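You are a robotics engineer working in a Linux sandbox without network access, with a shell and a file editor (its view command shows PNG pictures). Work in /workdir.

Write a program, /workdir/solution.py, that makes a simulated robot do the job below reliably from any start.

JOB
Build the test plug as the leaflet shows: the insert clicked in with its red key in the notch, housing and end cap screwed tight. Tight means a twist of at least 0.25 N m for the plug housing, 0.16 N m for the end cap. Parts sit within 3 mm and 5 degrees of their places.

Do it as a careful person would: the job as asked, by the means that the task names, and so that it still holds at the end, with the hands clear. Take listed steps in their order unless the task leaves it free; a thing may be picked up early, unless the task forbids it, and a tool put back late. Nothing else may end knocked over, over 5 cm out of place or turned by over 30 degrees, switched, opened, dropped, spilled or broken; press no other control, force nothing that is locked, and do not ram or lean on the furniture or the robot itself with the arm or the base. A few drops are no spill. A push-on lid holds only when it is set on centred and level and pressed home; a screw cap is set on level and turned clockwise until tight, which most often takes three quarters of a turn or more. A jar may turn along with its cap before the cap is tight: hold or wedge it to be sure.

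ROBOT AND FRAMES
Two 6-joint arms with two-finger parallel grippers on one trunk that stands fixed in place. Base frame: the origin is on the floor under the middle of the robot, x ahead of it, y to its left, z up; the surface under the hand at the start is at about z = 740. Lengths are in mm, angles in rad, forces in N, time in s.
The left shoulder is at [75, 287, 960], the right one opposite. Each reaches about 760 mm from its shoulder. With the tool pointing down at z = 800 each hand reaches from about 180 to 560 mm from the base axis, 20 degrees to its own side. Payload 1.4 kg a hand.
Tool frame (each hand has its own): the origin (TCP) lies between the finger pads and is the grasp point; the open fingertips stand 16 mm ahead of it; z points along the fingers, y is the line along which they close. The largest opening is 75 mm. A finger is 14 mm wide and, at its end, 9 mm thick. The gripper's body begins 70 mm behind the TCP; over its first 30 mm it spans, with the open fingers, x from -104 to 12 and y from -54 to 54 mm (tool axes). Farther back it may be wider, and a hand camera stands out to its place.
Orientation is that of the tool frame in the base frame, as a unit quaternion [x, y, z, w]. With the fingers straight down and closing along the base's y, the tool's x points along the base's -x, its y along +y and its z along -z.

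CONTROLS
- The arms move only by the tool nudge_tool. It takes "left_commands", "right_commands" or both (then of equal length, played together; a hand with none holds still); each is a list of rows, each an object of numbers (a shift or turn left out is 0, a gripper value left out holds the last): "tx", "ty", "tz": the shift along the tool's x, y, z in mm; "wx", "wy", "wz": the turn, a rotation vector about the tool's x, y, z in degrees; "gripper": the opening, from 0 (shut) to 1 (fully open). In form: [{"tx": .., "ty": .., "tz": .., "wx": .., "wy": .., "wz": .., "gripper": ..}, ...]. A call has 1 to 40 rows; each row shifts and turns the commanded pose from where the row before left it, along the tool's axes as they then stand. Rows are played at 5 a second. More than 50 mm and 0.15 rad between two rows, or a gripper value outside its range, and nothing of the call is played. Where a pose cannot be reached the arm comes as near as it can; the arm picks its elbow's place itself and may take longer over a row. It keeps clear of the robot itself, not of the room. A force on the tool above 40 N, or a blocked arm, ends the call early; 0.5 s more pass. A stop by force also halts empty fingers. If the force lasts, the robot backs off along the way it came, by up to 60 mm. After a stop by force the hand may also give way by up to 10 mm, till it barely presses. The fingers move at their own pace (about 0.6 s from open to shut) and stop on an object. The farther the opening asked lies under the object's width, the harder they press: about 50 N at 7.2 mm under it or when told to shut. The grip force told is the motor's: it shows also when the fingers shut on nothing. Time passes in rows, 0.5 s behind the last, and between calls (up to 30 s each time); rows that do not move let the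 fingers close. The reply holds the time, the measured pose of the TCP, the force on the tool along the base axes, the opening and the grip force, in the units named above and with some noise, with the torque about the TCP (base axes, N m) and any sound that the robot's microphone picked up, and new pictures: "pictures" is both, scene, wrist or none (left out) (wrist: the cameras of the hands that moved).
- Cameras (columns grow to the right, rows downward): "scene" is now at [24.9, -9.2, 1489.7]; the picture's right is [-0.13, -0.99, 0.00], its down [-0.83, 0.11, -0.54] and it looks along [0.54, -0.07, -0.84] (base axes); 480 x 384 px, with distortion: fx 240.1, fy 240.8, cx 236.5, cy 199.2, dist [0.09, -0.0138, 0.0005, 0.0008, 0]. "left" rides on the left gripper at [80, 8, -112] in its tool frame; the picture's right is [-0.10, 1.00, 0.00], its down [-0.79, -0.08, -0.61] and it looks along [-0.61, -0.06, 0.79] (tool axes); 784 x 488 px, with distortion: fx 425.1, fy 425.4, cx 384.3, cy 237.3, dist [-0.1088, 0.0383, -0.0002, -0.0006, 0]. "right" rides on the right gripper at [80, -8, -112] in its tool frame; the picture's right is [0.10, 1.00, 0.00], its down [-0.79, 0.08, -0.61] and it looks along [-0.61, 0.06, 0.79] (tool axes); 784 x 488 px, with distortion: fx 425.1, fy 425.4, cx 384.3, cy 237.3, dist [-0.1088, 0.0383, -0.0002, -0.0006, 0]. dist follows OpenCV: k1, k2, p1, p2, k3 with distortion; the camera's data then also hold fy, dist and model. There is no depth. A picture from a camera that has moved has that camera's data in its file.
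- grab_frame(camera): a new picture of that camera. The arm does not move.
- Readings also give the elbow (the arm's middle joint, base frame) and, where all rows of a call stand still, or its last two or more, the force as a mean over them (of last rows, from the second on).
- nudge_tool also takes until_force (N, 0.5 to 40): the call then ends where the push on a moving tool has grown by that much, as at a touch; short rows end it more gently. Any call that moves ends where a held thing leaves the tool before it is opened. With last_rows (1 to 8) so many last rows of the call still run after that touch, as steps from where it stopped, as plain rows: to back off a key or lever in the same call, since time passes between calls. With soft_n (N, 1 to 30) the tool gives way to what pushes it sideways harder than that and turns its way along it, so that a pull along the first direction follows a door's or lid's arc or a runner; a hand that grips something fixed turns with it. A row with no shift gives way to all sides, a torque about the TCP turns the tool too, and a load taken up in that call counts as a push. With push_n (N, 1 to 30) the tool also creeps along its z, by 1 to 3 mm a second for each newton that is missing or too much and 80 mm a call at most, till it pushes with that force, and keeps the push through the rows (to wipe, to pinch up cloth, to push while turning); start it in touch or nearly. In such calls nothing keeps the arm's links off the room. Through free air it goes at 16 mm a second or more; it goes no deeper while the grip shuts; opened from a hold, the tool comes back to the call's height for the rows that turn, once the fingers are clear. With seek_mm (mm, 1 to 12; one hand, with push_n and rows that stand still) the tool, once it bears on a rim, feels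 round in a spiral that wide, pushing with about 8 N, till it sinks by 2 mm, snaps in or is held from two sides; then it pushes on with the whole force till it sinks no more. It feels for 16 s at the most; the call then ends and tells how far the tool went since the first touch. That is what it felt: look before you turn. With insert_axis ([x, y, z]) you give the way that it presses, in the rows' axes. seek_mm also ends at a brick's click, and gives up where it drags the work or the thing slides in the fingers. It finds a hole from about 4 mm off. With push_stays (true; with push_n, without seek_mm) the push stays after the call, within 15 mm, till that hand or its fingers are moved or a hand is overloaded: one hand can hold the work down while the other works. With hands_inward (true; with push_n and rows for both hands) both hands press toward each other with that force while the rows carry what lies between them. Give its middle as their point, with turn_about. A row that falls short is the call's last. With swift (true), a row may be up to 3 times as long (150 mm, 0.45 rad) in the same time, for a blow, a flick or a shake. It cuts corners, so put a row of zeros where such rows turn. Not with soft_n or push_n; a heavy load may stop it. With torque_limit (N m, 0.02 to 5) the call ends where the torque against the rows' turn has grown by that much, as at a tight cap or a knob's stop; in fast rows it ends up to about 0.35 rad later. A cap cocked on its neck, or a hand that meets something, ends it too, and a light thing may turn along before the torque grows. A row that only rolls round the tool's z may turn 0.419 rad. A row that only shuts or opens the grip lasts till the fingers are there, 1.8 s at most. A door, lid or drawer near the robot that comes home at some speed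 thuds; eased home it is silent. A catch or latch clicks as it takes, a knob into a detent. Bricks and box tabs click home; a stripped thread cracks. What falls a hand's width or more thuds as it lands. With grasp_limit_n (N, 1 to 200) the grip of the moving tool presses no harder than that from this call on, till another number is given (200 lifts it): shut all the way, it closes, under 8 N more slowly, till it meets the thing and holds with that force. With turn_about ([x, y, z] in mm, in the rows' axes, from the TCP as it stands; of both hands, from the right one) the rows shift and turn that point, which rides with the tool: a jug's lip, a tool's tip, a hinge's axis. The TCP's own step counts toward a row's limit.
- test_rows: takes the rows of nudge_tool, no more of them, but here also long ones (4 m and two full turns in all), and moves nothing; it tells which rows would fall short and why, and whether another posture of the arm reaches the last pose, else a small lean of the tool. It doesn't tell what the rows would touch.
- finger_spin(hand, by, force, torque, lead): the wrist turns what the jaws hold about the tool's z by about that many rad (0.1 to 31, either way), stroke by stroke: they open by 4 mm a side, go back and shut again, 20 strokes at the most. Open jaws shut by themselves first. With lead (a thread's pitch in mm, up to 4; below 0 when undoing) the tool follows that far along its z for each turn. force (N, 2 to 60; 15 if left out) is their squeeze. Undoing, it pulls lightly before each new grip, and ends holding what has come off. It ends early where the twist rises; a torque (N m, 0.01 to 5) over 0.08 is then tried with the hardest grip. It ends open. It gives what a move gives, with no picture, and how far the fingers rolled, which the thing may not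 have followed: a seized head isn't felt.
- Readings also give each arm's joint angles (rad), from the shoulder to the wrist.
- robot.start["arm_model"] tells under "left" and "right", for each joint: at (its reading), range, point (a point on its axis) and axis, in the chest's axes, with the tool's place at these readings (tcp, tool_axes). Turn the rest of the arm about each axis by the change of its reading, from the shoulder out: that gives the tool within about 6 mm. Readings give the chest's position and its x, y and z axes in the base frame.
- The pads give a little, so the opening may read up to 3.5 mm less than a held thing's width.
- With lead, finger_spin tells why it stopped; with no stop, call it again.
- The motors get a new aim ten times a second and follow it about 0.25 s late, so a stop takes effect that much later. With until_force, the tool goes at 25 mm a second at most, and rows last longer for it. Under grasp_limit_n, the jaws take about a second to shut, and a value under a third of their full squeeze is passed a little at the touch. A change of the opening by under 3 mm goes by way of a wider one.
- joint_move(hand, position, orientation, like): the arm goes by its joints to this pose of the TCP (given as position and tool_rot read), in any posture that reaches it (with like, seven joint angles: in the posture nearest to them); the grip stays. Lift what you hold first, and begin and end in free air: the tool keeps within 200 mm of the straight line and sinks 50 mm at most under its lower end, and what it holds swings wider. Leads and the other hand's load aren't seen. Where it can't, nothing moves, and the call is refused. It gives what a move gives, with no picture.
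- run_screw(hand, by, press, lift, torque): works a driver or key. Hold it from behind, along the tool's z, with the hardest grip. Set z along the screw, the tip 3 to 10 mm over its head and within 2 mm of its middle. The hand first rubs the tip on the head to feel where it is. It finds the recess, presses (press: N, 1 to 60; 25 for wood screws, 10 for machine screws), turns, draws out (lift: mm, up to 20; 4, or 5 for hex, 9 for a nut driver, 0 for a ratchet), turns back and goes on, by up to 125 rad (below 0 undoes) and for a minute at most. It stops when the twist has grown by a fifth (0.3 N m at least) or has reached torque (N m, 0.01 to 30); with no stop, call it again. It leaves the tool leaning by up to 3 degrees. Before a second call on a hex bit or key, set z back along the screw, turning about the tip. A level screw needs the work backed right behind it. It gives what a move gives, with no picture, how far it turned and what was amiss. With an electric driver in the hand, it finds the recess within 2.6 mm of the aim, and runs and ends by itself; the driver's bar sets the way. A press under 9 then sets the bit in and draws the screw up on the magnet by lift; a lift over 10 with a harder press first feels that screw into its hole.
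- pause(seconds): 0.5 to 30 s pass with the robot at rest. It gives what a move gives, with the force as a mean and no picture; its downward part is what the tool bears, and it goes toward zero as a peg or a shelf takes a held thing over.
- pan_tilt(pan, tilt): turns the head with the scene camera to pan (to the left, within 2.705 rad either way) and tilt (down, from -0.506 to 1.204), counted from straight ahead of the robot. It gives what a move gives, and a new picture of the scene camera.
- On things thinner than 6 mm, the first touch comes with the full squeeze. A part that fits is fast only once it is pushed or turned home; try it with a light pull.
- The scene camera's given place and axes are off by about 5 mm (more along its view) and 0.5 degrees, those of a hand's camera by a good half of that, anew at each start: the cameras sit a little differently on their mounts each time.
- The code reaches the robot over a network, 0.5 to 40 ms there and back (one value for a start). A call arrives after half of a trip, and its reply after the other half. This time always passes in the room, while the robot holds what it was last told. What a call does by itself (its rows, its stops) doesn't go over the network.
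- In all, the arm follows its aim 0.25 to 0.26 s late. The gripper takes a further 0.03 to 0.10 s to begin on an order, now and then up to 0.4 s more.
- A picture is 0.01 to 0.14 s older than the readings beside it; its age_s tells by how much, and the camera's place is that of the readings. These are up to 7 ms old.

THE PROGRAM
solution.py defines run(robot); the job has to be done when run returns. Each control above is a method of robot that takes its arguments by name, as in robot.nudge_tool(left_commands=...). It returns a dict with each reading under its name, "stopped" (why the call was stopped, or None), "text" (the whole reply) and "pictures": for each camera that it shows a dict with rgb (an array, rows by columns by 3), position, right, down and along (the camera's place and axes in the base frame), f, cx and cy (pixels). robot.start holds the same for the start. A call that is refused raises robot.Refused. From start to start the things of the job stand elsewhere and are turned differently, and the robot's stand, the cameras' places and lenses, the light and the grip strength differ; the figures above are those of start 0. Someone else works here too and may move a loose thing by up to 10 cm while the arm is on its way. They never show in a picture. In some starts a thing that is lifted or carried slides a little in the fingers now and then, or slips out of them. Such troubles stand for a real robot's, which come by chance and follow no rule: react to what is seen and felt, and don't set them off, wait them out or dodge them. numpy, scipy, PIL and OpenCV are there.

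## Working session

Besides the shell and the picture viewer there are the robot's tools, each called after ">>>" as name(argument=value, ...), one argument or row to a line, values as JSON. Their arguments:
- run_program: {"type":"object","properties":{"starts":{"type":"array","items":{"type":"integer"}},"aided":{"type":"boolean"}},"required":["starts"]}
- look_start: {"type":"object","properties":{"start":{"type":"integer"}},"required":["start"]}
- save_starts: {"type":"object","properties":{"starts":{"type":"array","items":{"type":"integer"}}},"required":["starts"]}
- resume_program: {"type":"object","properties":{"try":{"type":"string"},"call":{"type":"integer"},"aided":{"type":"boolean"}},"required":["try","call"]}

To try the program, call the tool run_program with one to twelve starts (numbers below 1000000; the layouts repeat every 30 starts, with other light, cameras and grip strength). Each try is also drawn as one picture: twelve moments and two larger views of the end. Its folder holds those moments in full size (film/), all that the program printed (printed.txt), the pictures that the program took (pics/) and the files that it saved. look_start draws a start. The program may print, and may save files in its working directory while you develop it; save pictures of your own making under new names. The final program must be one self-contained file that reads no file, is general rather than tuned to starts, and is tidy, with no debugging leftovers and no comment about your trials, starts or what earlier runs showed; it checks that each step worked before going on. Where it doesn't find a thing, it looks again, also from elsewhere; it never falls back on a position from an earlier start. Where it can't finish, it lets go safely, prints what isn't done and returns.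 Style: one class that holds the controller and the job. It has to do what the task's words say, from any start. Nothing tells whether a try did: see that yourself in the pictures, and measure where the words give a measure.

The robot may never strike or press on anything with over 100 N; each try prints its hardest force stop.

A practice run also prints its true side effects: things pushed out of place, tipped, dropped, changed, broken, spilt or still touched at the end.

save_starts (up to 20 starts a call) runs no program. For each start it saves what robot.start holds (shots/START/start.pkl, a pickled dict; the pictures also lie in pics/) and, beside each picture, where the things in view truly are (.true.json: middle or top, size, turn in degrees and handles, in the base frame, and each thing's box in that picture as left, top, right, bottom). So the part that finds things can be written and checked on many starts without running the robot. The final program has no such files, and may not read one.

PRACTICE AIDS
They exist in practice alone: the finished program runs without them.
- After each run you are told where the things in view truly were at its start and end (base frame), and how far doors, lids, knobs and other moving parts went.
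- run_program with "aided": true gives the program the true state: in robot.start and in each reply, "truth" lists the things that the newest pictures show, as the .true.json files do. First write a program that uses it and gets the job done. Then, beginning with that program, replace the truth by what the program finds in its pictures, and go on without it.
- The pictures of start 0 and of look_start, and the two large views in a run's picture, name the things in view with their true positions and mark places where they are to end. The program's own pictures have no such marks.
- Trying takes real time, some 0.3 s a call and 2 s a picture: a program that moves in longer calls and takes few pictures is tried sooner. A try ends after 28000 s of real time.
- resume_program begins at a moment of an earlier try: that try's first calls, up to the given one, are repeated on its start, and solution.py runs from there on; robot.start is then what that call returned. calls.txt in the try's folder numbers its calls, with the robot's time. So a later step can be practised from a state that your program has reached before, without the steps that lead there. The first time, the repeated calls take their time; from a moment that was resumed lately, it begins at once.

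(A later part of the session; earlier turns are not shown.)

```bash
cd /workdir && sed -n 1036,1520p solution.py
```

```text
class PlugBuilder:
    """Builds the test plug. Steps that go wrong raise RuntimeError, and are then tried again from a new look."""

    def __init__(self, robot):
        self.robot, self.reading = robot, robot.start
        chest = frame_of_axes(self.reading["chest position"], self.reading["chest axes"])
        self.arms = {hand: make_arm(self.reading["arm_model"][hand], chest) for hand in HANDS}
        for hand, arm in self.arms.items():
            arm.mount = find_mount(make_view(self.reading["pictures"][hand]), MOUNTS[hand], self.opening(hand))
            arm.sightings, arm.slack, arm.acquainted = [], np.eye(4), False
        self.bench = None
        self.built, self.loose, self.known, self.shunned = {}, {}, {}, {}
        self.todo, self.hand, self.held, self.astray = list(PARTS), HANDS[0], None, None
        self.clicked, self.sleeve_seen = False, False
        self.random, self.setbacks = np.random.default_rng(0), 0

    # Moving

    def opening(self, hand):
        return self.reading[hand + "_gripper_width"]

    def joints(self, hand):
        """The arm's true joint angles, from the finer reading of the tool's pose."""
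        arm, scale = self.arms[hand], np.array([1, 1, 1, 100, 100, 100])
        read = frame(self.reading[hand + "_position"], Rotation.from_quat(self.reading[hand + "_tool_rot"]).as_rotvec())
        joints = np.array(self.reading[hand + "_joint angles"])[arm.used]
        tools, _, motion = chain(arm, joints[None])
        motion = motion[0] * scale
        return joints + arm.errors + np.linalg.solve(motion @ motion.T + 400 * np.eye(6),
                                                     motion @ (gap_between(tools[0], read) * scale))

    def tool(self, hand):
        arm = self.arms[hand]
        return chain(arm, self.joints(hand)[None])[0][0] @ arm.slack

    def off_axis(self, poses):
        """How far a pose, or each of several, lies from the plug's axis."""
        return np.linalg.norm((poses - self.bench.fixture)[..., :2, 3], axis=-1)

    def listen(self, reply):
        """Keeps track of the insert's catch, which snaps as it takes and pops as it lets go. Returns the reply."""
        text = reply.get("text") or ""
        if "snap" in text or "pop" in text:
            self.clicked = text.rfind("snap") > text.rfind("pop")
        return reply

    def check_grip(self, hand):
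        """Raises if the held part is gone, or if the housing has slid till the fingers hold only its cone or neck."""
        held, opening = self.held, self.opening(hand)
        if held.name == "housing" and 18 < opening < held.opening - 2:
            slide = np.interp(opening, (23, 33, 39), (53, 44, 32)) - fingertips_on(held)
            held.pose, held.opening, held.score, held.tries = held.pose @ frame(-slide * UP), opening, 1.0, 2
            raise RuntimeError("the housing slid down in the fingers")
        if opening < held.opening - 5.5:
            self.held = None
            if self.off_axis(self.tool(hand)) < 110:
                self.astray = held.name
            raise RuntimeError(f"the {held.name} slipped out of the fingers")

    def send(self, hand, rows, **options):
        for first in range(0, len(rows), 40):
            self.reading = self.listen(self.robot.nudge_tool(**{hand + "_commands": rows[first:first + 40]}, **options))
            if self.held:
                self.check_grip(hand)
            if "out of reach" in self.reading["text"]:
                raise RuntimeError(f"the {hand} arm fell short")
            if self.reading["stopped"]:
                if "torque_limit" in options and "torque" in self.reading["stopped"]:
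                    return
                raise RuntimeError(f"the {hand} arm was stopped: {self.reading['stopped']}")

    def follow(self, hand, path, pace=40.0, finish=4.0, opening=None, rest=0, **options):
        """Moves through a list of true joint angles."""
        rows = rows_along(self.arms[hand], np.vstack([self.joints(hand), path]), pace, finish)
        if opening is not None:
            rows[0]["gripper"] = min(opening / WIDE, 1.0)
        self.send(hand, rows + [{}] * rest, **options)

    def line(self, hand, goal, start=None):
        """Joint angles along the straight way to a pose, as far as the arm can follow it, and whether it can."""
        arm, seed = self.arms[hand], self.joints(hand) if start is None else start
        here = chain(arm, seed[None])[0][0]
        gap = gap_between(here, goal)
        count = 2 + int(max(np.linalg.norm(gap[:3]) / 15, np.linalg.norm(gap[3:]) / 0.1))
        path, reached = solve(arm, partway(here, goal, np.linspace(0, 1, count)[1:]), seed, 0.01)
        return path, reached.all()

    def glide(self, hand, goal, pace=8.0):
        path, reached = self.line(hand, goal @ inverse(self.arms[hand].slack))
        if not reached:
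            raise RuntimeError(f"the {hand} arm does not reach")
        self.follow(hand, path, pace, 0.8)

    def swoop(self, hand, goal, senses=None, slop=SLOP):
        """Comes to a pose slowly from above.

        The joints stick, so each comes in the sense in which it will turn next, as the tool goes on down, and in the
        same sense every time. Returns these senses.
        """
        arm, here = self.arms[hand], self.joints(hand)
        (above, there), reached = solve(arm, raised(goal @ inverse(arm.slack), [15, 0]), here, 0.01)
        if not reached.all():
            raise RuntimeError(f"the {hand} arm does not reach")
        senses = np.where(there > above, 1, -1) if senses is None else senses
        back = there - senses * np.maximum(senses * (there - above), slop)
        self.send(hand, rows_along(arm, [here, back], 7, 3) + rows_along(arm, [back, above, there], 3, 0.5) + [{}])
        return senses

    def settle(self, hand, goal, tolerance=1.5, tries=4):
        """Makes up for what the soft joints have left of the way to a pose."""
        for _ in range(tries):
            gap, nearer = gap_between(self.tool(hand), goal), partway(self.tool(hand), goal, 0.9)
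            if np.linalg.norm(gap * (0.7, 0.7, 1, 30, 30, 30)) < tolerance:
                return
            if gap[2] > 0.7 * tolerance:
                self.swoop(hand, nearer, slop=0)
            else:
                self.glide(hand, nearer, 3)

    def lift(self, hand, height, pace=12.0):
        goal = raised(self.tool(hand) @ inverse(self.arms[hand].slack), height)
        self.follow(hand, self.line(hand, goal)[0], pace, pace / 3)

    def grip(self, hand, opening):
        self.send(hand, [{"gripper": min(opening / WIDE, 1.0)}, {}])

    def shut(self, hand, name):
        """Shuts the fingers on a part; on the ring slowly, since it rolls over easily."""
        openings = np.arange(self.opening(hand) - 3, width_of(name) - 8, -2.0) if name == "ring" else []
        self.send(hand, [{"gripper": float(opening / WIDE)} for opening in [*openings, 0]] + [{}])
        if abs(self.opening(hand) + 1.5 - width_of(name)) > 3.5:
            raise RuntimeError(f"the fingers missed the {name}")

    def drums(self):
        """The plug's shape, with room on top for a part that may have caught there."""
        drums = plug_drums(self.built)
        return drums + [(21, drums[-1][1] + 55)] * bool(self.astray and self.astray not in self.known)

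    def obstacles(self, without=None):
        """What stands on the bench. The fixture counts as high as it is built, unless the hand is to work on it."""
        bench = self.bench
        things = BODY + [block(bench.leaflet @ frame(rotvec=(0, -SHEET_LEAN, 0)) @ frame((-55, 0, 0)), 59, 216, -60, 303),
                         block(bench.leaflet @ frame((-130, 0, 0)), 65, 216, 0, 100),
                         block(bench.fixture, 31, 37, 0, BLOCK + 1), block(bench.fixture, 41, 30, 0, 27)]
        things += [block(bench.board @ frame((0, side * 740, 0)), 500, 300, 0, 120) for side in (-1, 1)]
        if without != "plug":
            things += [block(bench.fixture, 0, 0, 0, top, radius + 1) for radius, top in self.drums()]
        for name, pose in self.loose.items():
            if name != without:
                sure = pose is self.known.get(name)
                radius, height = SIZES["housing" if name == "sleeve" and not sure else name]
                doubt = 1 if sure else 6
                things.append(block(pose, 0, 0, -doubt, height + doubt, radius + doubt))
        return things

    def ground(self):
        """The bench, the fixture's plate and its bolts, the peg board and the rails across its middle."""
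        board = self.bench.board
        rails = frame((self.known["ring"] - board)[:3, 3] * (1, 1, 0)) @ board if self.on_rails("ring") else board
        return [block(frame(), 2000, 2000, 0, TABLE), block(board, BOARD[0], BOARD[1], -50, BOARD[2]),
                block(rails, 31, 15, 0, RAILS + 3), block(self.bench.fixture, 52, 67, -50, PLATE + 2)
                ] + [block(self.bench.fixture @ frame(bolt), 0, 0, 0, 16, 9) for bolt in grid_of((-38, 38), (-53, 53), [0])]

    def room(self, hand, joints, balls, obstacles):
        """For rows of joint angles: how far the hand (or other balls) and the forearm stay from the obstacles."""
        poses, places, _ = chain(self.arms[hand], joints)
        forearm = places[:, 3:4] + np.array([0, 0.25, 0.5, 0.75])[:, None] * (places[:, 2:3] - places[:, 3:4])
        points = np.float32(np.concatenate([apply(poses, balls[:, :3]), forearm], axis=1))
        return (clearance(points, obstacles) - np.r_[balls[:, 3], [52] * 4]).min(axis=1)

    def travel(self, hand, goal, opening=None):
        """Goes to joint angles by the lowest way that keeps clear of everything.

        A part is carried low and slowly, with a halt short of the plug, so that its grip is checked before it gets there.
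        """
        arm, start = self.arms[hand], self.joints(hand)
        balls = hand_balls(max(self.opening(hand), opening or 0))
        floor, dip = [block(frame(), 2000, 2000, 0, TABLE + 45)], 0
        if self.held:
            balls = np.vstack([balls, np.pad(hull_of(self.held.name, self.held.pose)[::3], ((0, 0), (0, 1)))])
            floor, dip = self.ground(), 6
        rises, ways = 14.0 * np.arange(-dip, 16), []
        up, down = (solve(arm, raised(chain(arm, joints[None])[0][0], rises), joints)[0] for joints in (start, goal))
        up[dip], down[dip] = start, goal
        stages = np.linspace(0, 1, 5 + int(np.linalg.norm((goal - start) * (30, 30, 25, 15, 15, 10))))
        for fold in (0, 0.3, 0.6, 1):
            grid = np.linspace(up, down, len(stages))
            folding = fold * np.minimum(1, 1.3 * np.sin(np.pi * stages))[:, None, None]
            grid[..., 1:] += (FOLDED[1:] - grid[..., 1:]) * folding
            gaps, heights = (self.room(hand, grid.reshape(-1, 6), balls, some).reshape(len(stages), -1)
                             for some in (self.obstacles(), floor))
            cost = 1 + np.maximum(heights, 0) / (30 if self.held else 300)
            cost += (np.maximum(30 - np.minimum(gaps, heights + 5), 0) / 4) ** 2
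            way = cheapest_way(cost, dip)
            ways.append((gaps.ravel()[way].min() - min(gaps[0, dip] - 15, gaps[-1, dip] - 15, 0), grid.reshape(-1, 6)[way]))
            if ways[-1][0] > 12:
                break
        gap, way = max(ways, key=lambda way: way[0])
        if gap < 3:
            raise RuntimeError(f"there is no clear way for the {hand} arm")
        arm.slack = np.eye(4)
        halt = np.argmax(self.off_axis(chain(arm, way)[0] @ self.held.pose) < 45) if self.held else 0
        if halt > 1:
            self.follow(hand, way[:halt], 20, rest=1)
        self.follow(hand, way[halt:], 20 if self.held else 40, opening=opening, rest=1)

    def travel_to(self, hand, pose, opening=None):
        joints, reached = solve(self.arms[hand], pose[None], margin=0.02)
        if not reached[0]:
            raise RuntimeError(f"the {hand} arm does not reach")
        self.travel(hand, joints[0], opening)

    def park(self, hand):
        """Folds the arm away to its side, out of the head camera's view."""
        joints = self.joints(hand)
        if np.abs(joints - FOLDED).max() < 0.2:
            return
        if self.bench is None:
            self.follow(hand, [np.r_[joints[0], FOLDED[1:]], FOLDED])
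        else:
            self.travel(hand, FOLDED)

    def engage(self, hand):
        """Clears the other arm away and gets this one ready for work."""
        self.park(HANDS[hand == HANDS[0]])
        self.hand = hand
        if not self.arms[hand].acquainted:
            self.acquaint(hand)

    def strain(self, poses, opening, obstacles, lift=30):
        """A cost for each hand and tool pose: infinite where the arm cannot work there, higher where room is short."""
        flat, balls = poses.reshape(-1, 4, 4), hand_balls(opening)
        cost = np.full((len(HANDS), len(flat)), np.inf)
        for row, (hand, arm) in zip(cost, self.arms.items()):
            outward = flat[:, :3, 3] - arm.points[0]
            index = np.flatnonzero((np.linalg.norm(outward, axis=1) < 780) & (flat[:, 2, 2] < -0.45))
            joints, reached = solve(arm, flat[index], margin=0.1)
            index, joints = index[reached], joints[reached]
            if len(index):
                out = unit(outward[index] * (1, 1, 0))
                spare = [solve(arm, frame(further * out + lift * UP) @ flat[index], joints, 0.04)[1]
                         for further in (3, 10, 18)]
                gap, height, body = (self.room(hand, joints, balls, some) for some in (obstacles, self.ground(), BODY))
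                gap = np.minimum(gap, body - 10)
                tight = np.minimum(joints - arm.low - arm.errors, arm.high + arm.errors - joints).min(axis=1)
                cramp = 6 * share(gap, 14, 0) ** 2 + 4 * share(height, 4, -3) + share(tight, 0.3, 0.1)
                row[index] = np.where(spare[0] & (gap > 0) & (height > -3), 4 * ~spare[1] + 2 * ~spare[2] + cramp, np.inf)
        cost += self.random.uniform(0, min(self.setbacks, 3), cost.shape)
        return cost.reshape((len(HANDS),) + poses.shape[:-2])

    # Looking

    def look(self, hand):
        arm = self.arms[hand]
        view = make_view(self.listen(self.robot.grab_frame(camera=hand))["pictures"][hand])
        view.pose = self.tool(hand) @ arm.mount
        hide_gripper(view, arm.mount, self.opening(hand))
        return view

    def look_from_head(self):
        for hand in (self.hand,) + HANDS:
            self.park(hand)
        view = make_view(self.listen(self.robot.grab_frame(camera="scene"))["pictures"]["scene"])
        view.pose[:3, 3] += self.bench.shift if self.bench else 0
        return view

    def find_bench(self):
        """Finds the peg board, the fixture, the leaflet and the bench's edge, turning the head if need be."""
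        for pan in (None, 0.0, -0.5, 0.5, -0.25, 0.25):
            if pan is not None:
                self.robot.pan_tilt(pan=pan, tilt=1.0)
            view = self.look_from_head()
            board, board_rating = find_board(view)
            fixture, fixture_rating = find_fixture(view, board @ frame((190, 0, FOOT)), (130, 260, np.pi), (8, 8, 0.13))
            leaflet, leaflet_rating = find_leaflet(view, board)
            if board_rating > 0.7 and fixture_rating > 0.76 and leaflet_rating > 0.2:
                self.bench = SimpleNamespace(board=board, fixture=fixture, leaflet=leaflet, shift=np.zeros(3),
                                             brink=find_brink(view, board, fixture)[0], first=fixture)
                return
        raise RuntimeError("the fixture and its peg board were not found")

    def note_spots(self, view):
        """Takes the places of the loose parts from a picture; a known pose is kept where it agrees."""
        hide_scenery(view, self.bench.fixture, self.bench.leaflet, max(top for _, top in self.drums()))
        names = [name for name in PARTS if name not in self.built]
        for name, (pose, rating) in find_spots(view, self.bench, names, self.shunned, self.known).items():
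            if name in self.known and np.linalg.norm((middle_of(name, self.known[name]) - pose[:3, 3])[:2]) < 30:
                self.loose[name] = self.known[name]
            elif rating > 0.06:
                self.loose[name] = pose

    def blindness(self, poses, target, without=None):
        """A cost for each tool pose, higher where something stands between the hand's camera and a point."""
        eyes = (poses @ MOUNTS["left"])[..., None, :3, 3]
        points = np.float32(target + np.linspace(0.3, 0.9, 9)[:, None] * (eyes - target))
        return 4 * share(clearance(points, self.obstacles(without)).min(axis=-1), 15, 0)

    def viewpoints(self, target, distance, used):
        """Tool poses from which a hand's camera sees a point, and a cost for each hand and pose, higher near used ones."""
        tilts = np.radians([0, 12, 25, 38])[:, None]
        sight = apply(MOUNTS["left"], distance * unit([0, -0.12, 1])) * (1, 0, 1)
        poses = frame(target) @ pointing(AZIMUTHS, tilts) @ frame(-sight)
        cost = self.strain(poses, WIDE, [(pose, half + 8, radius) for pose, half, radius in self.obstacles()], 0)
        for pose in used:
            cost += 5 * share(np.linalg.norm(turn_of(poses @ inverse(pose)), axis=-1), 1.3, 0)
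        return poses, cost + 3 * tilts + self.blindness(poses, target)

    def view_place(self, target, distance, used=()):
        """A picture of a point, from the hand that gets to it best."""
        poses, cost = self.viewpoints(target, distance, used)
        cost[HANDS.index(self.hand)] -= 1
        if np.isinf(cost.min()):
            return None
        best = cheapest(cost)
        self.engage(HANDS[best[0]])
        self.travel_to(self.hand, poses[best[1:]], WIDE)
        return self.look(self.hand)

    def built_but(self, name):
        return {other: z for other, z in self.built.items() if other != name}

    def refit(self, view, name, pose, span, shift, rise, lean):
        """Fits a part near a pose that is known to within a shift and a rise (mm), and a lean (rad)."""
        outline = outline_at_fixture(name, inverse(self.bench.fixture) @ pose, self.built_but(name))
        sigma = (shift, shift, rise, lean, lean, lean)
        result = snap(view, outline, pose, span, sigma, SIZES[name][1] / 2, 1 + int(span > 4))
        if name == "insert":
            result.pose = find_spin(view, result.pose)[0]
        return result

    def sight_fixture(self, hand, view, wide=False, without=None):
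        """Fits the fixture in a hand's picture, and so learns where the hand truly is."""
        arm, guess = self.arms[hand], self.bench.fixture

        def outline(eye):
            return fixture_outline(eye, self.built_but(without))

        if wide:
            guess = find_fixture(view, guess, (55, 55, 0.2), (4, 4, 0.05))[0]
            fits = [snap(view, outline, guess @ frame(rotvec=turn * UP), 9, (15, 15, 15, 0.08, 0.08, 0.08), RIM)
                    for turn in (0, np.pi)]
        else:
            fits = [snap(view, outline, guess, 9, (5, 5, 5, 0.02, 0.02, 0.02), RIM, 1)]
            if fits[0].score < 0.72:
                fits.append(snap(view, outline, guess, 14, (12, 12, 12, 0.05, 0.05, 0.05), RIM, 3))
        best = max(fits, key=lambda result: result.merit)
        if best.score < 0.5 or best.share < 0.2:
            return False
        if wide and best is fits[1]:
            self.bench.fixture = self.bench.fixture @ frame(rotvec=np.pi * UP)
            self.bench.first = self.bench.first @ frame(rotvec=np.pi * UP)
        seen, joints = inverse(best.pose) @ self.tool(hand), self.joints(hand) - arm.errors
        if best.share > 0.6 and all(np.abs(joints - earlier).max() > 0.25 for earlier, _ in arm.sightings):
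            arm.sightings.append((joints, seen))
            self.calibrate()
        arm.slack = inverse(chain(arm, self.joints(hand)[None])[0][0]) @ self.bench.fixture @ seen
        view.pose = self.tool(hand) @ arm.mount
        return True

    def calibrate(self):
        """Finds the errors of the joints' readings and the fixture's place that agree best with all sightings."""
        bench = self.bench

        def misfit(values):
            fixture = frame(values[12:15]) @ bench.first @ frame(rotvec=values[15] * UP)
            gaps = [gap_between(chain(arm, np.array([joints for joints, _ in arm.sightings]) + errors)[0],
                                fixture @ np.array([seen for _, seen in arm.sightings])) / np.repeat((1.2, 0.006), 3)
                    for arm, errors in zip(self.arms.values(), (values[:6], values[6:12])) if arm.sightings]
            return np.r_[np.vstack(gaps).ravel(), values / np.r_[[0.02, 0.02, 0.02, 0.04, 0.04, 0.04] * 2, 8, 8, 1, 0.03]]

        values = least_squares(misfit, np.zeros(16), loss="soft_l1", f_scale=2, x_scale="jac").x
        for arm, errors in zip(self.arms.values(), (values[:6], values[6:12])):
            arm.errors = errors
        move = frame(np.r_[values[12:14], 0] - bench.shift)
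        bench.board, bench.leaflet, bench.brink = move @ bench.board, move @ bench.leaflet, move @ bench.brink
        for pose in {id(pose): pose for pose in [*self.loose.values(), *self.known.values()]}.values():
            pose[:] = move @ pose
        bench.fixture = frame(values[12:15]) @ bench.first @ frame(rotvec=values[15] * UP)
        bench.shift = np.r_[values[12:14], 0]

    def acquaint(self, hand):
        """Looks at the fixture from several sides, till the errors of this arm are known."""
        arm, visited = self.arms[hand], []
        while len(arm.sightings) < 3 and len(visited) < 6:
            poses, cost = self.viewpoints(apply(self.bench.fixture, (0, 0, BLOCK)), 250 + 25 * (len(visited) // 3), visited)
            cost = cost[HANDS.index(hand)]
            if np.isinf(cost.min()):
                break
            visited.append(poses[cheapest(cost)])
            self.travel_to(hand, visited[-1], WIDE)
            self.sight_fixture(hand, self.look(hand), wide=True)
        arm.acquainted = True

    def support(self, name, places):
        """The height of what a part rests on at a place, or at each of several."""
        x, y = np.abs(apply(inverse(self.bench.board), places)[..., :2]).T
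        return TABLE + np.where((name == "ring") & (x < 25) & (y < 18), RAILS, BOARD[2] * ((x < BOARD[0]) & (y < BOARD[1])))

    def places_round(self, name, middle, span):
        """The places within a span where a part may rest: on the bench, but not in the fixture or behind the leaflet."""
        steps, bench = np.arange(-span, span + 0.1, 3.0), self.bench
        places = grid_of(steps, steps, [0]) + middle
        places[:, 2] = 0.8 * self.support(name, places) + 0.2 * (TABLE + 4)
        taken = [block(bench.fixture, 55, 70, -50, 50), block(bench.leaflet @ frame((-100, 0, 0)), 108, 216, -50, 50)]
        return places[(clearance(places, taken) > 0) & (apply(inverse(bench.brink), places)[:, 0] < 0)]

    def on_rails(self, name):
        return name in self.known and self.support(name, self.known[name][:3, 3]) == TABLE + RAILS

    def note(self, name, pose):
        """Keeps a part's pose, set down on what it rests on."""
        level = pose[2, 2] > np.cos(0.07)
        pose = upright(pose) if level else pose
        floor = self.support(name, middle_of(name, pose)) if level or abs(pose[2, 2]) < 0.05 else TABLE + 1
        self.loose[name] = self.known[name] = raised(pose, floor - hull_of(name, pose)[:, 2].min())

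    def identify(self, view, name, place, span):
        """A part's pose within a span of a place, or None. If the other grey part stands there, that is left out."""
        places, twin = self.places_round(name, place, span), TWINS.get(name)
        if not len(places):
            return None
        result = recognise(view, name, places)
        if twin and twin not in self.built:
            other = recognise(view, twin, places)
            if other.merit > max(result.merit, PARTS[twin].score):
                if is_plain(other.pose, span):
                    self.note(twin, other.pose)
                hide(view, hull_of(twin, inverse(view.pose) @ other.pose), 3)
                result = recognise(view, name, places)
        least = PARTS[name].score if result.pose[2, 2] > 0.8 else min(PARTS[name].score, 0.57)
        return result.pose if result.merit > least else None

    def examine(self, name):
        """Looks closely round the place where a part is thought to be. Returns whether it is there.

        A part that lies, that has been moved or that has been hard to find must show in the same place from two sides.
        """
        spot = place = middle_of(name, self.loose[name])
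        used, found = [], []
        while len(used) < 2 + min(len(found), 2) and (view := self.view_place(np.r_[place[:2], TABLE + 18], 215, used)):
            used.append(self.tool(self.hand))
            for span in (NEAR, FAR):
                pose = self.identify(view, name, place, span)
                if pose is not None:
                    plain = is_plain(pose, span) and not found and self.setbacks < 2
                    if plain or any(alike(name, pose, other) for other in found):
                        self.note(name, pose)
                        return True
                    place, found = middle_of(name, pose), found + [pose]
                    break
        self.shunned.setdefault(name, []).append(spot)
        if self.known.get(name) is self.loose.pop(name):
            del self.known[name]
        elif name in self.known:
            self.loose[name] = self.known[name]
        return False

    def search(self, name):
        """Looks over the bench from nearby, for a part that the head camera does not show."""
        for place in apply(self.bench.board, grid_of((190, 20), (0, 170, -170, 340, -340), [0])):
            self.loose[name] = frame(place)
            if self.examine(name):
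                return True
        return False

    def locate(self, name):
        """Finds a part. The two grey parts are told apart first, since the tall one must not be overlooked."""
        for _ in range(4):
            self.note_spots(self.look_from_head())
            if all([self.examine(other) for other in TWINS
                    if other != name and self.loose.get(other) is not self.known.get(other)]):
                if name not in self.loose:
                    break
                if self.examine(name):
                    return
        if not (name in self.loose and self.examine(name) or self.setbacks > 1 and self.search(name)):
            self.shunned.pop(name, None)
            self.astray = name
            raise RuntimeError(f"the {name} was not found")

    # Fetching

    def mating_cost(self, name):
```

```bash
cd /workdir && sed -n 1520,1990p solution.py
```

```text
    def mating_cost(self, name):
        """For each hand and grasp, the cost of setting the part on with it."""
        part = PARTS[name]
        cost = self.strain(self.bench.fixture @ frame(part.rest * UP) @ grasps(name), width_of(name) + 14,
                           self.obstacles("plug"), part.gate + 12 - part.rest)
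        cost += np.where((TILTS > -0.3) & (TILTS < 0.55), 6 * np.abs(TILTS), np.inf)
        if name == "insert":
            return cost + 2 * share(np.cos(AZIMUTHS), -0.7, 0.3)[:, None]
        return np.broadcast_to(cost.min(axis=1, keepdims=True), cost.shape)

    def free_spots(self, name):
        """Clear places on the bench round the fixture, the nearest first and well apart."""
        fixture, steps = self.bench.fixture[:3, 3], np.arange(-240, 241, 15.0)
        places = grid_of(steps, steps, [0]) + (*fixture[:2], TABLE)
        gap = clearance(np.float32(places + 3 * UP), self.obstacles(name) + self.ground()[1:])
        places = places[(gap > 30 + SIZES[name][0]) & (apply(inverse(self.bench.brink), places)[:, 0] < -60)]
        spots = []
        for place in places[np.argsort(np.linalg.norm(places - fixture, axis=1))]:
            if all(np.linalg.norm(place - other) > 70 for other in spots):
                spots.append(place)
        return spots[:10]

    def plan(self, name, aside):
        """The hand, the grasp and, if the part is to go aside or needs another grasp, where to put it down. Or None."""
        pose, opening, obstacles = self.known[name], width_of(name) + 16, self.obstacles(name)
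        poses = pose @ grasps(name)
        take = self.strain(poses, opening, obstacles, 15) + self.blindness(poses, middle_of(name, pose), name)
        take += 8 * np.abs(poses[..., 2, 1]) + 4 * (1 + poses[..., 2, 2])
        take += 25 * self.on_rails(name) * (poses[..., :3, 1] @ self.bench.board[:3, 0]) ** 2
        mate = self.mating_cost(name)
        best = cheapest(take + mate)
        plans = [(np.inf if aside else (take + mate)[best], best, None)]
        if plans[0][0] > 9 and np.isfinite(take).any():
            plans += self.detours(name, take, mate)
        cost, (hand, azimuth, tilt), put = min(plans, key=lambda plan: plan[0])
        return (HANDS[hand], poses[azimuth, tilt], put) if np.isfinite(cost) else None

    def detours(self, name, take, mate):
        """Plans that stand the part on a free spot or, failing that, lay it there so that it can be stood up next."""
        opening, obstacles, plans = width_of(name) + 16, self.obstacles(name), []
        holds, most = grasps(name), 9 if name == "ring" else 2
        for spot in self.free_spots(name):
            poses = frame(spot) @ holds
            stand = self.strain(poses, opening, obstacles, 15)
            for turn in range(len(AZIMUTHS)):
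                then = 7 + (np.roll(stand, -turn, axis=1) + mate).min()
                for slop in range(-most, most + 1):
                    cost = take + np.roll(stand, (-turn, -slop), axis=(1, 2)) + 1.5 * abs(slop) + then
                    best = cheapest(cost)
                    plans.append((cost[best], best, poses[(best[1] + turn) % len(AZIMUTHS), (best[2] + slop) % len(TILTS)]))
        if np.isfinite([plan[0] for plan in plans]).any() or name == "ring":
            return plans
        for spot in self.free_spots(name)[:6]:
            for lying in resting_poses(name)[2][::3]:
                poses = frame(spot) @ lying @ holds[::len(AZIMUTHS) // 2]
                lie = self.strain(poses, opening, obstacles, 15)
                then = 20 + lie[..., np.abs(TILTS) < 0.95].min()
                for side in (0, 1):
                    for slop in range(-2, 3):
                        cost = take + np.roll(lie[:, side, None], -slop, axis=2) + 1.5 * abs(slop) + then
                        best = cheapest(cost)
                        plans.append((cost[best], best, poses[side, (best[2] + slop) % len(TILTS)]))
        return plans

    def pick(self, hand, name, goal):
        """Takes a part with the tool at about this pose, making sure on the way that it is still there."""
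        pose = self.known[name].copy()
        self.travel_to(hand, raised(goal, 12) @ frame((0, 0, -35)), width_of(name) + 16)
        for span, back, least in ((18, 22, PARTS[name].score - 0.1), (5, 0, 0.35), (4, 0, 0.3)):
            view = self.look(hand)
            result = self.refit(view, name, pose, span, 0.5 * span + 1, 3, 0.04)
            if result.merit < least:
                raise RuntimeError(f"the {name} is no longer where it was seen")
            move = frame(apply(result.pose, PARTS[name].grip * UP) - apply(pose, PARTS[name].grip * UP))
            pose, goal = move @ pose, move @ goal
            if span > 4:
                self.glide(hand, goal @ frame((0, 0, -back)))
        self.settle(hand, goal)
        self.shut(hand, name)
        held = inverse(self.tool(hand)) @ pose
        centred = frame((0, -apply(held, PARTS[name].grip * UP)[1], 0)) @ held
        self.held = SimpleNamespace(name=name, pose=centred, opening=self.opening(hand), score=1.0, tries=0)
        self.astray = None if self.astray == name else self.astray
        for notes in (self.loose, self.known, self.shunned):
            notes.pop(name, None)
        self.sleeve_seen = False
        self.lift(hand, 55 if self.off_axis(pose) < 25 else 25, 8)

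    def release(self, hand):
        name, self.held = self.held.name, None
        self.grip(hand, width_of(name) + 14)

    def lowered(self, poses, floor=TABLE):
        """Tool poses moved up or down till the held part, or else a fingertip, is just on the floor."""
        points = np.vstack([hull_of(self.held.name, self.held.pose), fingertips(self.held.name) + UP])
        return raised(poses, floor - apply(poses, points)[..., 2].min(axis=-1))

    def put_down(self, hand, goal):
        """Sets the held part down on the bench, with the tool turned as at this pose and over it."""
        name = self.held.name
        self.travel_to(hand, raised(goal, 25))
        self.sight_held(hand, self.look(hand))
        goal = self.lowered(goal, TABLE - 1.5)
        self.glide(hand, goal, 5)
        self.settle(hand, goal, 2.5, 2)
        self.loose[name] = self.tool(hand) @ self.held.pose
        self.release(hand)
        self.lift(hand, 35)

    def take(self, name, aside=False):
        """Picks a part up, and puts it down elsewhere if that is the plan. Returns whether a hand could get at it."""
        plan = self.plan(name, aside)
        if plan and not self.arms[plan[0]].acquainted:
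            self.engage(plan[0])
            plan = self.plan(name, aside)
        if plan:
            hand, goal, put = plan
            self.engage(hand)
            self.pick(hand, name, goal)
            if put is not None:
                self.put_down(hand, put)
        return bool(plan)

    def make_room(self, name, within):
        """Sets aside the nearest other part within a distance of this one. Returns whether it did."""
        gaps = {other: np.linalg.norm(middle_of(other, pose) - middle_of(name, self.known[name]))
                for other, pose in self.loose.items()}
        return any(other != name and gaps[other] < within and self.examine(other) and self.take(other, aside=True)
                   for other in sorted(gaps, key=gaps.get))

    def fetch(self, name):
        """Gets a part into a hand that can set it on."""
        if self.astray != name:
            self.locate(name)
        if self.setbacks > 2:
            self.make_room(name, 70)
        for _ in range(5):
            if not (self.take(name) or self.make_room(name, 150)):
                raise RuntimeError(f"neither hand can get at the {name}")
            if self.held:
                return
            if not self.examine(name):
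                self.locate(name)
        raise RuntimeError(f"the {name} could not be brought to the fixture")

    # Building

    def sight_held(self, hand, view):
        """Fits the held part in a picture, and hides it there. A poorer fit than before starts a wider search."""
        held, tool = self.held, self.tool(hand)
        result = self.refit(view, held.name, tool @ held.pose, 2, 1.5, 1.5, 0.03)
        if result.merit < held.score - 0.12:
            wide = self.refit(view, held.name, tool @ held.pose, 10, 5, 6, 0.15)
            result = wide if wide.merit > result.merit + 0.04 else result
        if result.merit > 0.4:
            held.pose, held.score = inverse(tool) @ result.pose, result.merit
        hide(view, hull_of(held.name, inverse(view.pose) @ tool @ held.pose), 3)

    def check_sleeve(self, view):
        """Makes sure that the sleeve is still in place, before the held housing hides it."""
        self.sleeve_seen = not lacks_sleeve(view, self.bench.fixture)
        if not self.sleeve_seen:
            self.held.tries += 1
            self.give_up("sleeve")
            raise RuntimeError("the sleeve is no longer in place")

    def measure(self, hand):
        """The held part's pose in the fixture's frame, from a new picture."""
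        view = self.look(hand)
        self.sight_held(hand, view)
        if not self.sight_fixture(hand, view):
            raise RuntimeError("the fixture does not show in the hand's picture")
        if self.held.name == "housing":
            self.check_sleeve(view)
        pose = inverse(self.bench.fixture) @ self.tool(hand) @ self.held.pose
        return pose

    def line_up(self, hand, goal, pose, senses):
        """Brings the held part from one pose in the fixture's frame to another. Returns the pose reached, and senses."""
        name = self.held.name
        for gain in (1, 1, 0.7, 0.6, 0.6, 0.6, 0.6):
            move = self.bench.fixture @ partway(pose, goal, gain) @ inverse(self.bench.fixture @ pose)
            senses = self.swoop(hand, move @ self.tool(hand), senses)
            pose = self.measure(hand)
            gap = gap_between(pose, goal)
            if gain < 1 and np.linalg.norm(gap[:3]) > 6:
                raise RuntimeError(f"the {name} could not be lined up")
            if (np.hypot(*gap[:2]) < PARTS[name].play and abs(gap[2]) < 3 and np.hypot(*gap[3:5]) < 0.03
                    and (name != "insert" or abs(gap[5]) < 0.025)):
                break
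        return pose, senses

    def set_on(self, hand):
        """Lowers the held part into its place. Where it catches, it is lifted and lined up anew, a little aside."""
        name, part = self.held.name, PARTS[self.held.name]
        self.held.tries += 1
        spins = frame(rotvec=np.outer([0] if name == "insert" else AZIMUTHS, UP))
        poses = self.bench.fixture @ frame(part.rest * UP) @ spins @ inverse(self.held.pose)
        cost = self.strain(poses, width_of(name) + 14, self.obstacles("plug"), part.gate + 15 - part.rest)
        cost = cost[HANDS.index(hand)]
        if np.isinf(cost.min()):
            raise RuntimeError(f"the {name} does not sit right in the fingers")
        best = np.argmin(cost + 0.3 * sum(np.minimum(np.roll(cost, step), 2) for step in (-1, 1, 2, 3)))
        self.travel_to(hand, raised(poses[best], part.gate + 12 - part.rest))
        pose, senses, drift = self.measure(hand), None, np.zeros(3)
        if fingertips_on(self.held) < part.tips:
            self.held.tries += 1
            raise RuntimeError(f"the fingers reach too far down the {name}")
        ahead = unit(apply(inverse(self.bench.fixture) @ poses[best], (-1000, 0, 0)) * (1, 1, 0))
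        for along, aside in ((0, 0), (0, 0), (1, 0), (-1, 0), (0, 0.8), (0, -0.8), (2, 0), (-2, 0)):
            place = part.gate * UP + 1.2 * part.play * (along * ahead + aside * np.cross(UP, ahead)) - drift
            start, senses = self.line_up(hand, frame(place) @ spins[best], pose, senses)
            stroke = start[2, 3] - part.rest + BEYOND
            self.lift(hand, -stroke, 2.5)
            pose = self.measure(hand)
            if pose[2, 3] > part.past and np.hypot(*pose[:2, 3]) < 2 * part.play:
                stroke += 8
                self.lift(hand, -8, 2.5)
                pose = self.measure(hand)
            if pose[2, 3] < part.past:
                return
            drift += 0.6 * (np.clip(pose[:3, 3] - start[:3, 3], -2 * part.play, 2 * part.play) * (1, 1, 0) - drift)
            self.lift(hand, stroke + 15, 5)
            pose = raised(start, 15)
        raise RuntimeError(f"the {name} would not go on")

    def find_notch(self, hand):
        """Presses the insert lightly, twisting it to and fro while its key rests on the rim. Returns the stroke."""
        pressed = 0.0
        for twist in np.radians([0, 4, -8, 12, -16, 20, -24, 28, -32, 36]):
            if twist:
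                self.swing(hand, twist, pace=2)
            self.lift(hand, -7 * (pressed < 10), 3)
            pressed += 7 * (pressed < 10)
            if self.clicked or self.measure(hand)[2, 3] < 54:
                return pressed
        raise RuntimeError("the insert's key did not find the notch")

    def click_in(self, hand):
        """Presses the insert home and lets go. A side load can keep its catch from holding; a new grip removes that."""
        pressed = self.find_notch(hand)
        self.held, self.astray = None, "insert"
        for _ in range(4):
            while not self.clicked and pressed < 40:
                self.lift(hand, -5, 3)
                pressed += 5
            home = self.tool(hand)
            self.lift(hand, max(pressed - 9, 0))
            self.grip(hand, width_of("insert") + 14)
            if self.clicked:
                self.astray = None
                return
            self.settle(hand, raised(home, 1), 1.0)
            self.shut(hand, "insert")
            pressed = 0.0
        raise RuntimeError("the insert did not click in")

    def swing(self, hand, angle, sink=0.0, pace=40.0, **options):
        """Turns the tool about the plug's axis, sinking by so much a turn. Returns the angle that it was sent."""
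        arm, fixture = self.arms[hand], self.bench.fixture
        angles = np.linspace(0, angle, 2 + int(abs(angle) / 0.1))[1:, None]
        poses = fixture @ frame(angles * sink / (2 * np.pi) * UP, angles * UP) @ inverse(fixture) @ self.tool(hand)
        joints = self.joints(hand)
        roll = np.sign(chain(arm, joints[None])[2][0, 5, 5]) * np.eye(6)[5]
        path, reached = solve(arm, poses @ inverse(arm.slack), joints + angles * roll, 0.03)
        count = np.cumprod(reached).sum()
        if count:
            self.follow(hand, path[:count], pace, pace / 2.5, **options)
        return angles[count - 1, 0] if count else 0.0

    def choose_stroke(self, name):
        """The hand, the first grasp and the angle of the longest clockwise stroke round a screwed part."""
        holds = raised(grasps(name)[:, :7], 1)
        poses = self.bench.fixture @ frame(self.built[name] * UP) @ holds
        cost, first = (self.strain(poses, width_of(name) + 16, self.obstacles("plug"), lift) for lift in (5, HOVER + 3))
        easy = cost < 4 + min(self.setbacks, 3)
        steps = np.cumprod([np.roll(easy, step, axis=1) for step in range(16)], axis=0).sum(axis=0)
        merit = np.where((steps > 2) & np.isfinite(first), steps - 10 * TILTS[:7], -np.inf)
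        merit[HANDS.index(self.hand)] += 1.5
        best = cheapest(-merit)
        if np.isinf(merit[best]):
            raise RuntimeError(f"neither hand can turn the {name}")
        return HANDS[best[0]], holds[best[1:]], (steps[best] - 1) * AZIMUTHS[1]

    def turn(self, hand, name, stroke):
        """Turns the gripped part clockwise by a stroke at most. Returns the angle, and whether the part is tight."""
        start, torque = self.tool(hand), PARTS[name].torque

        def turned():
            return (0.5 - turn_of(upright(self.tool(hand) @ inverse(start)))[2]) % (2 * np.pi) - 0.5

        while stroke - turned() > 0.12:
            if not self.swing(hand, turned() - stroke, PITCH, torque_limit=0.25) or not self.reading["stopped"]:
                break
            for _ in range(8):
                if not self.swing(hand, -0.045, rest=3):
                    return turned(), False
                if self.reading[hand + "_moment"][2] > torque:
                    return turned(), True
        return turned(), False

    def screw(self, name):
        """Screws a part down, stroke by stroke, till it is tight."""
        hand, hold, stroke = self.choose_stroke(name)
        self.engage(hand)
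        opening = width_of(name) + 16
        self.travel_to(hand, self.bench.fixture @ frame((self.built[name] + HOVER) * UP) @ hold, opening)
        self.sight_fixture(hand, self.look(hand))
        total = 0.0
        while total < 7 * 2 * np.pi:
            goal = self.bench.fixture @ frame(self.built[name] * UP) @ hold
            self.glide(hand, goal)
            self.settle(hand, goal, 2.5, 3)
            self.shut(hand, name)
            angle, tight = self.turn(hand, name, stroke)
            self.grip(hand, opening)
            if tight:
                self.built[name] = SEATS[name]
                return
            total += max(angle, 0.3)
            self.built[name] = max(SEATS[name], self.built[name] - angle * PITCH / (2 * np.pi))
            self.swing(hand, angle)
        self.give_up(name)
        raise RuntimeError(f"the {name} did not come tight")

    def give_up(self, name):
        """Takes back that a part is in place, so that it is looked for and dealt with anew."""
        self.built.pop(name, None)
        self.astray, self.todo = name, [other for other in PARTS if other == name or other in self.todo]

    def view_plug(self, used):
        return self.view_place(apply(self.bench.fixture, 55 * UP), 250, used)

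    def align(self, view, name):
        """Sets a picture's camera right by the fixture, leaving out a part's seat. Returns whether it did."""
        rest, seat = SimpleNamespace(**{**vars(view), "hidden": view.hidden.copy()}), frame((SEATS[name] + 3) * UP)
        hide(rest, hull_of(name, inverse(view.pose) @ self.bench.fixture @ seat), 8)
        shown = self.sight_fixture(self.hand, rest, without=name)
        view.pose = rest.pose
        return shown

    def shows_seated(self, name, view):
        """Whether a hand's picture shows a part on the plug at its height."""
        if not (view and self.align(view, name)):
            return False
        result = self.refit(view, name, self.bench.fixture @ frame(self.built[name] * UP), 3, 1, 3, 0.04)
        return result.merit > PARTS[name].score - 0.06 and sits(inverse(self.bench.fixture) @ result.pose, self.built[name])

    def survey(self, name):
        """Looks for a part on and round the fixture from three sides. Returns its pose in the fixture's frame, or None."""
        views, used = [], []
        while len(views) < 3 and len(used) < 5 and (view := self.view_plug(used)):
            used.append(self.tool(self.hand))
            if self.align(view, name):
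                views.append(view)
        if not views:
            raise RuntimeError("the fixture does not show in the hand's pictures")
        result = find_fallen(views, name, self.bench.fixture, self.built_but(name))
        return inverse(self.bench.fixture) @ result.pose if result.merit > min(PARTS[name].score + 0.04, 0.57) else None

    def inspect(self, name, felt):
        """Withdraws and makes sure that the part sits right. What was felt counts unless it is seen to be wrong."""
        self.lift(self.hand, max(SIZES[name][1] - PARTS[name].grip, 0) + 25)
        if not (self.shows_seated(name, self.look(self.hand))
                or self.shows_seated(name, self.view_plug([self.tool(self.hand)]))):
            pose = self.survey(name) if felt else None
            if not (felt and (pose is None or sits(pose, self.built[name]))):
                self.give_up(name)
                raise RuntimeError(f"the {name} does not sit where it should")

    def retrieve(self, name):
        """Finds a part that may have fallen or caught on the fixture. It is left there if it is known to sit right."""
        for notes in (self.loose, self.known):
            notes.pop(name, None)
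        pose, part = self.survey(name), PARTS[name]
        height = None if pose is None else np.clip(pose[2, 3], SEATS[name], part.rest if part.torque else SEATS[name])
        sound = {"insert": self.clicked, "housing": self.sleeve_seen}.get(name, True)
        if pose is None:
            self.astray = None
        elif sits(pose, height) and pose[2, 3] < part.past and sound:
            self.built[name], self.astray = height, None
        else:
            self.loose[name] = self.known[name] = self.bench.fixture @ pose
        beside = pose is None or np.hypot(*middle_of(name, pose)[:2]) > 30
        if name == "housing" and beside and not self.shows_seated("sleeve", self.look(self.hand)):
            self.give_up("sleeve")
            raise RuntimeError("the sleeve is no longer in place")

    def place(self, name):
        """Sets the held part on, clicks it in if it is the insert, and lets go."""
        self.set_on(self.hand)
        if name == "insert":
            self.click_in(self.hand)
        else:
            self.lift(self.hand, 2)
            self.release(self.hand)
        self.built[name] = PARTS[name].rest if PARTS[name].torque else SEATS[name]
        self.inspect(name, name == "insert")

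    def install(self):
        """Builds the next part in."""
        name = self.todo[0]
        if self.astray == name:
            self.retrieve(name)
        if name not in self.built:
            if not self.held:
                self.fetch(name)
            self.place(name)
        if PARTS[name].torque:
            self.screw(name)
            self.inspect(name, True)
        self.todo.remove(name)

    def put_away(self):
        hand, name = self.hand, self.held.name
        poses = frame(self.free_spots(name))[:, None] @ frame(rotvec=np.outer(AZIMUTHS, UP))
        standing, level = poses @ inverse(self.held.pose), poses @ pointing(0, 0) @ frame(-self.held.pose[:3, 3])
        for poses in (self.lowered(standing), self.lowered(level)):
            cost = self.strain(poses, width_of(name) + 16, self.obstacles(), 25)[HANDS.index(hand)]
            if np.isfinite(cost.min()):
                return self.put_down(hand, poses[cheapest(cost)])
        raise RuntimeError(f"there is no place to put the {name} down")

    def recover(self):
        """Gets back to free air. A held part is put down, unless it has failed to go on only once."""
        hand = self.hand
        if not self.held:
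            self.grip(hand, np.clip(self.opening(hand) + 12, 45, WIDE))
        self.lift(hand, np.clip(TABLE + 210 - self.tool(hand)[2, 3], 0, 50), 8)
        if self.held and self.held.tries != 1:
            self.put_away()

    def leave(self):
        """Empties the hand and folds the arm away."""
        if self.held:
            self.put_away()
        self.park(self.hand)

    def attempt(self, step, tries):
        """Runs a step till it works, recovering in between. Returns the last trouble, or None."""
        for self.setbacks in range(tries):
            try:
                if self.setbacks:
                    self.recover()
                step()
                return None
            except (RuntimeError, ValueError, cv2.error, self.robot.Refused) as error:
                trouble = str(error)
        return trouble

    def build(self):
        trouble = self.attempt(self.find_bench, 2)
        for _ in range(2 * len(PARTS)):
            if self.todo and not trouble:
                trouble = self.attempt(self.install, 8)
        if self.attempt(self.leave, 4) and self.held:
            self.attempt(lambda: self.release(self.hand), 1)
        if self.todo:
            print(f"Not done: {', '.join(self.todo)} ({trouble or 'parts kept coming off'}).")
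        if "insert" not in self.todo and not self.clicked:
            print("Not done: the insert's catch has let go again.")


def run(robot):
    PlugBuilder(robot).build()
```

```bash
cd /workdir && for d in runs/06[789]_*; do echo "$(basename $d) calls $(wc -l < $d/calls.txt) scenes $(ls $d/pics/*scene.png | wc -l): $(ls $d/pics/*scene.png | xargs -n1 basename | cut -d_ -f1 | tr '\n' ' ')"; done; grep -n "return pose$" dev/ctl.py; grep -n -B3 -A12 "def measure" dev/ctl.py
```

```text
067_start336 calls 273 scenes 7: 000 004 005 065 128 156 240 
067_start337 calls 310 scenes 7: 000 005 006 059 132 198 282 
067_start338 calls 277 scenes 7: 000 005 006 051 134 171 258 
067_start339 calls 271 scenes 7: 000 004 005 059 116 151 250 
067_start340 calls 252 scenes 8: 000 005 006 024 069 102 131 207 
067_start341 calls 275 scenes 7: 000 005 006 059 126 178 257 
067_start342 calls 299 scenes 8: 000 004 005 023 059 124 178 256 
067_start343 calls 373 scenes 8: 000 004 005 065 185 227 266 361 
067_start344 calls 287 scenes 8: 000 005 006 068 127 136 174 247 
067_start345 calls 258 scenes 7: 000 004 005 067 105 157 237 
067_start346 calls 247 scenes 7: 000 004 005 063 125 154 229 
067_start347 calls 262 scenes 7: 000 004 005 065 112 141 218 
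068_start348 calls 285 scenes 8: 000 004 005 082 125 134 166 254 
068_start349 calls 251 scenes 7: 000 004 005 059 095 146 221 
068_start350 calls 258 scenes 7: 000 005 006 075 125 156 230 
068_start351 calls 248 scenes 7: 000 004 005 065 100 128 205 
068_start352 calls 377 scenes 9: 000 005 006 071 117 180 212 264 357 
068_start353 calls 253 scenes 7: 000 004 005 059 092 125 203 
068_start354 calls 260 scenes 7: 000 005 006 054 100 151 235 
068_start355 calls 264 scenes 7: 000 004 005 055 092 129 210 
068_start356 calls 269 scenes 7: 000 005 006 061 102 153 238 
068_start357 calls 228 scenes 7: 000 004 005 051 098 129 204 
068_start358 calls 302 scenes 7: 000 005 006 075 110 150 234 
068_start359 calls 290 scenes 7: 000 004 005 103 139 169 271 
069_start360 calls 309 scenes 7: 000 005 006 094 151 184 271 
069_start361 calls 267 scenes 8: 000 004 005 066 104 138 163 239 
069_start362 calls 271 scenes 7: 000 004 005 061 134 174 255 
069_start363 calls 254 scenes 8: 000 004 005 028 071 117 145 224 
069_start364 calls 245 scenes 7: 000 004 005 062 105 137 222 
069_start365 calls 268 scenes 7: 000 004 005 075 121 158 234 
069_start366 calls 274 scenes 7: 000 004 005 067 126 156 244 
069_start367 calls 269 scenes 7: 000 005 006 058 126 174 250 
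069_start368 calls 326 scenes 7: 000 004 005 053 181 220 309 
069_start369 calls 267 scenes 7: 000 004 005 053 117 149 244 
069_start370 calls 276 scenes 8: 000 005 006 024 069 102 136 226 
069_start371 calls 280 scenes 8: 000 005 006 060 123 132 189 262 
773:        return pose
760-            self.give_up("sleeve")
761-            raise RuntimeError("the sleeve is no longer in place")
762-
763:    def measure(self, hand):
764-        """The held part's pose in the fixture's frame, from a new picture."""
765-        view = self.look(hand)
766-        self.sight_held(hand, view)
767-        if not self.sight_fixture(hand, view):
768-            raise RuntimeError("the fixture does not show in the hand's picture")
769-        if self.held.name == "housing":
770-            self.check_sleeve(view)
771-        pose = inverse(self.bench.fixture) @ self.tool(hand) @ self.held.pose
772-        self.trace("measure", None, pose)
773-        return pose
774-
775-    def line_up(self, hand, goal, pose, senses):
```

```bash
cd /workdir && rm -f view/a.png view/b.png view/c.png && python3 dev/mont.py 067_start343 100-200 -c 7 -s 0.3 -o a && python3 dev/mont.py 068_start352 100-225 -c 7 -s 0.3 -o b && python3 -c "
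from PIL import Image
for n in 'ab': print(Image.open(f'/workdir/view/{n}.png').size)"
```

```text
(1645, 730)
(1645, 730)
```

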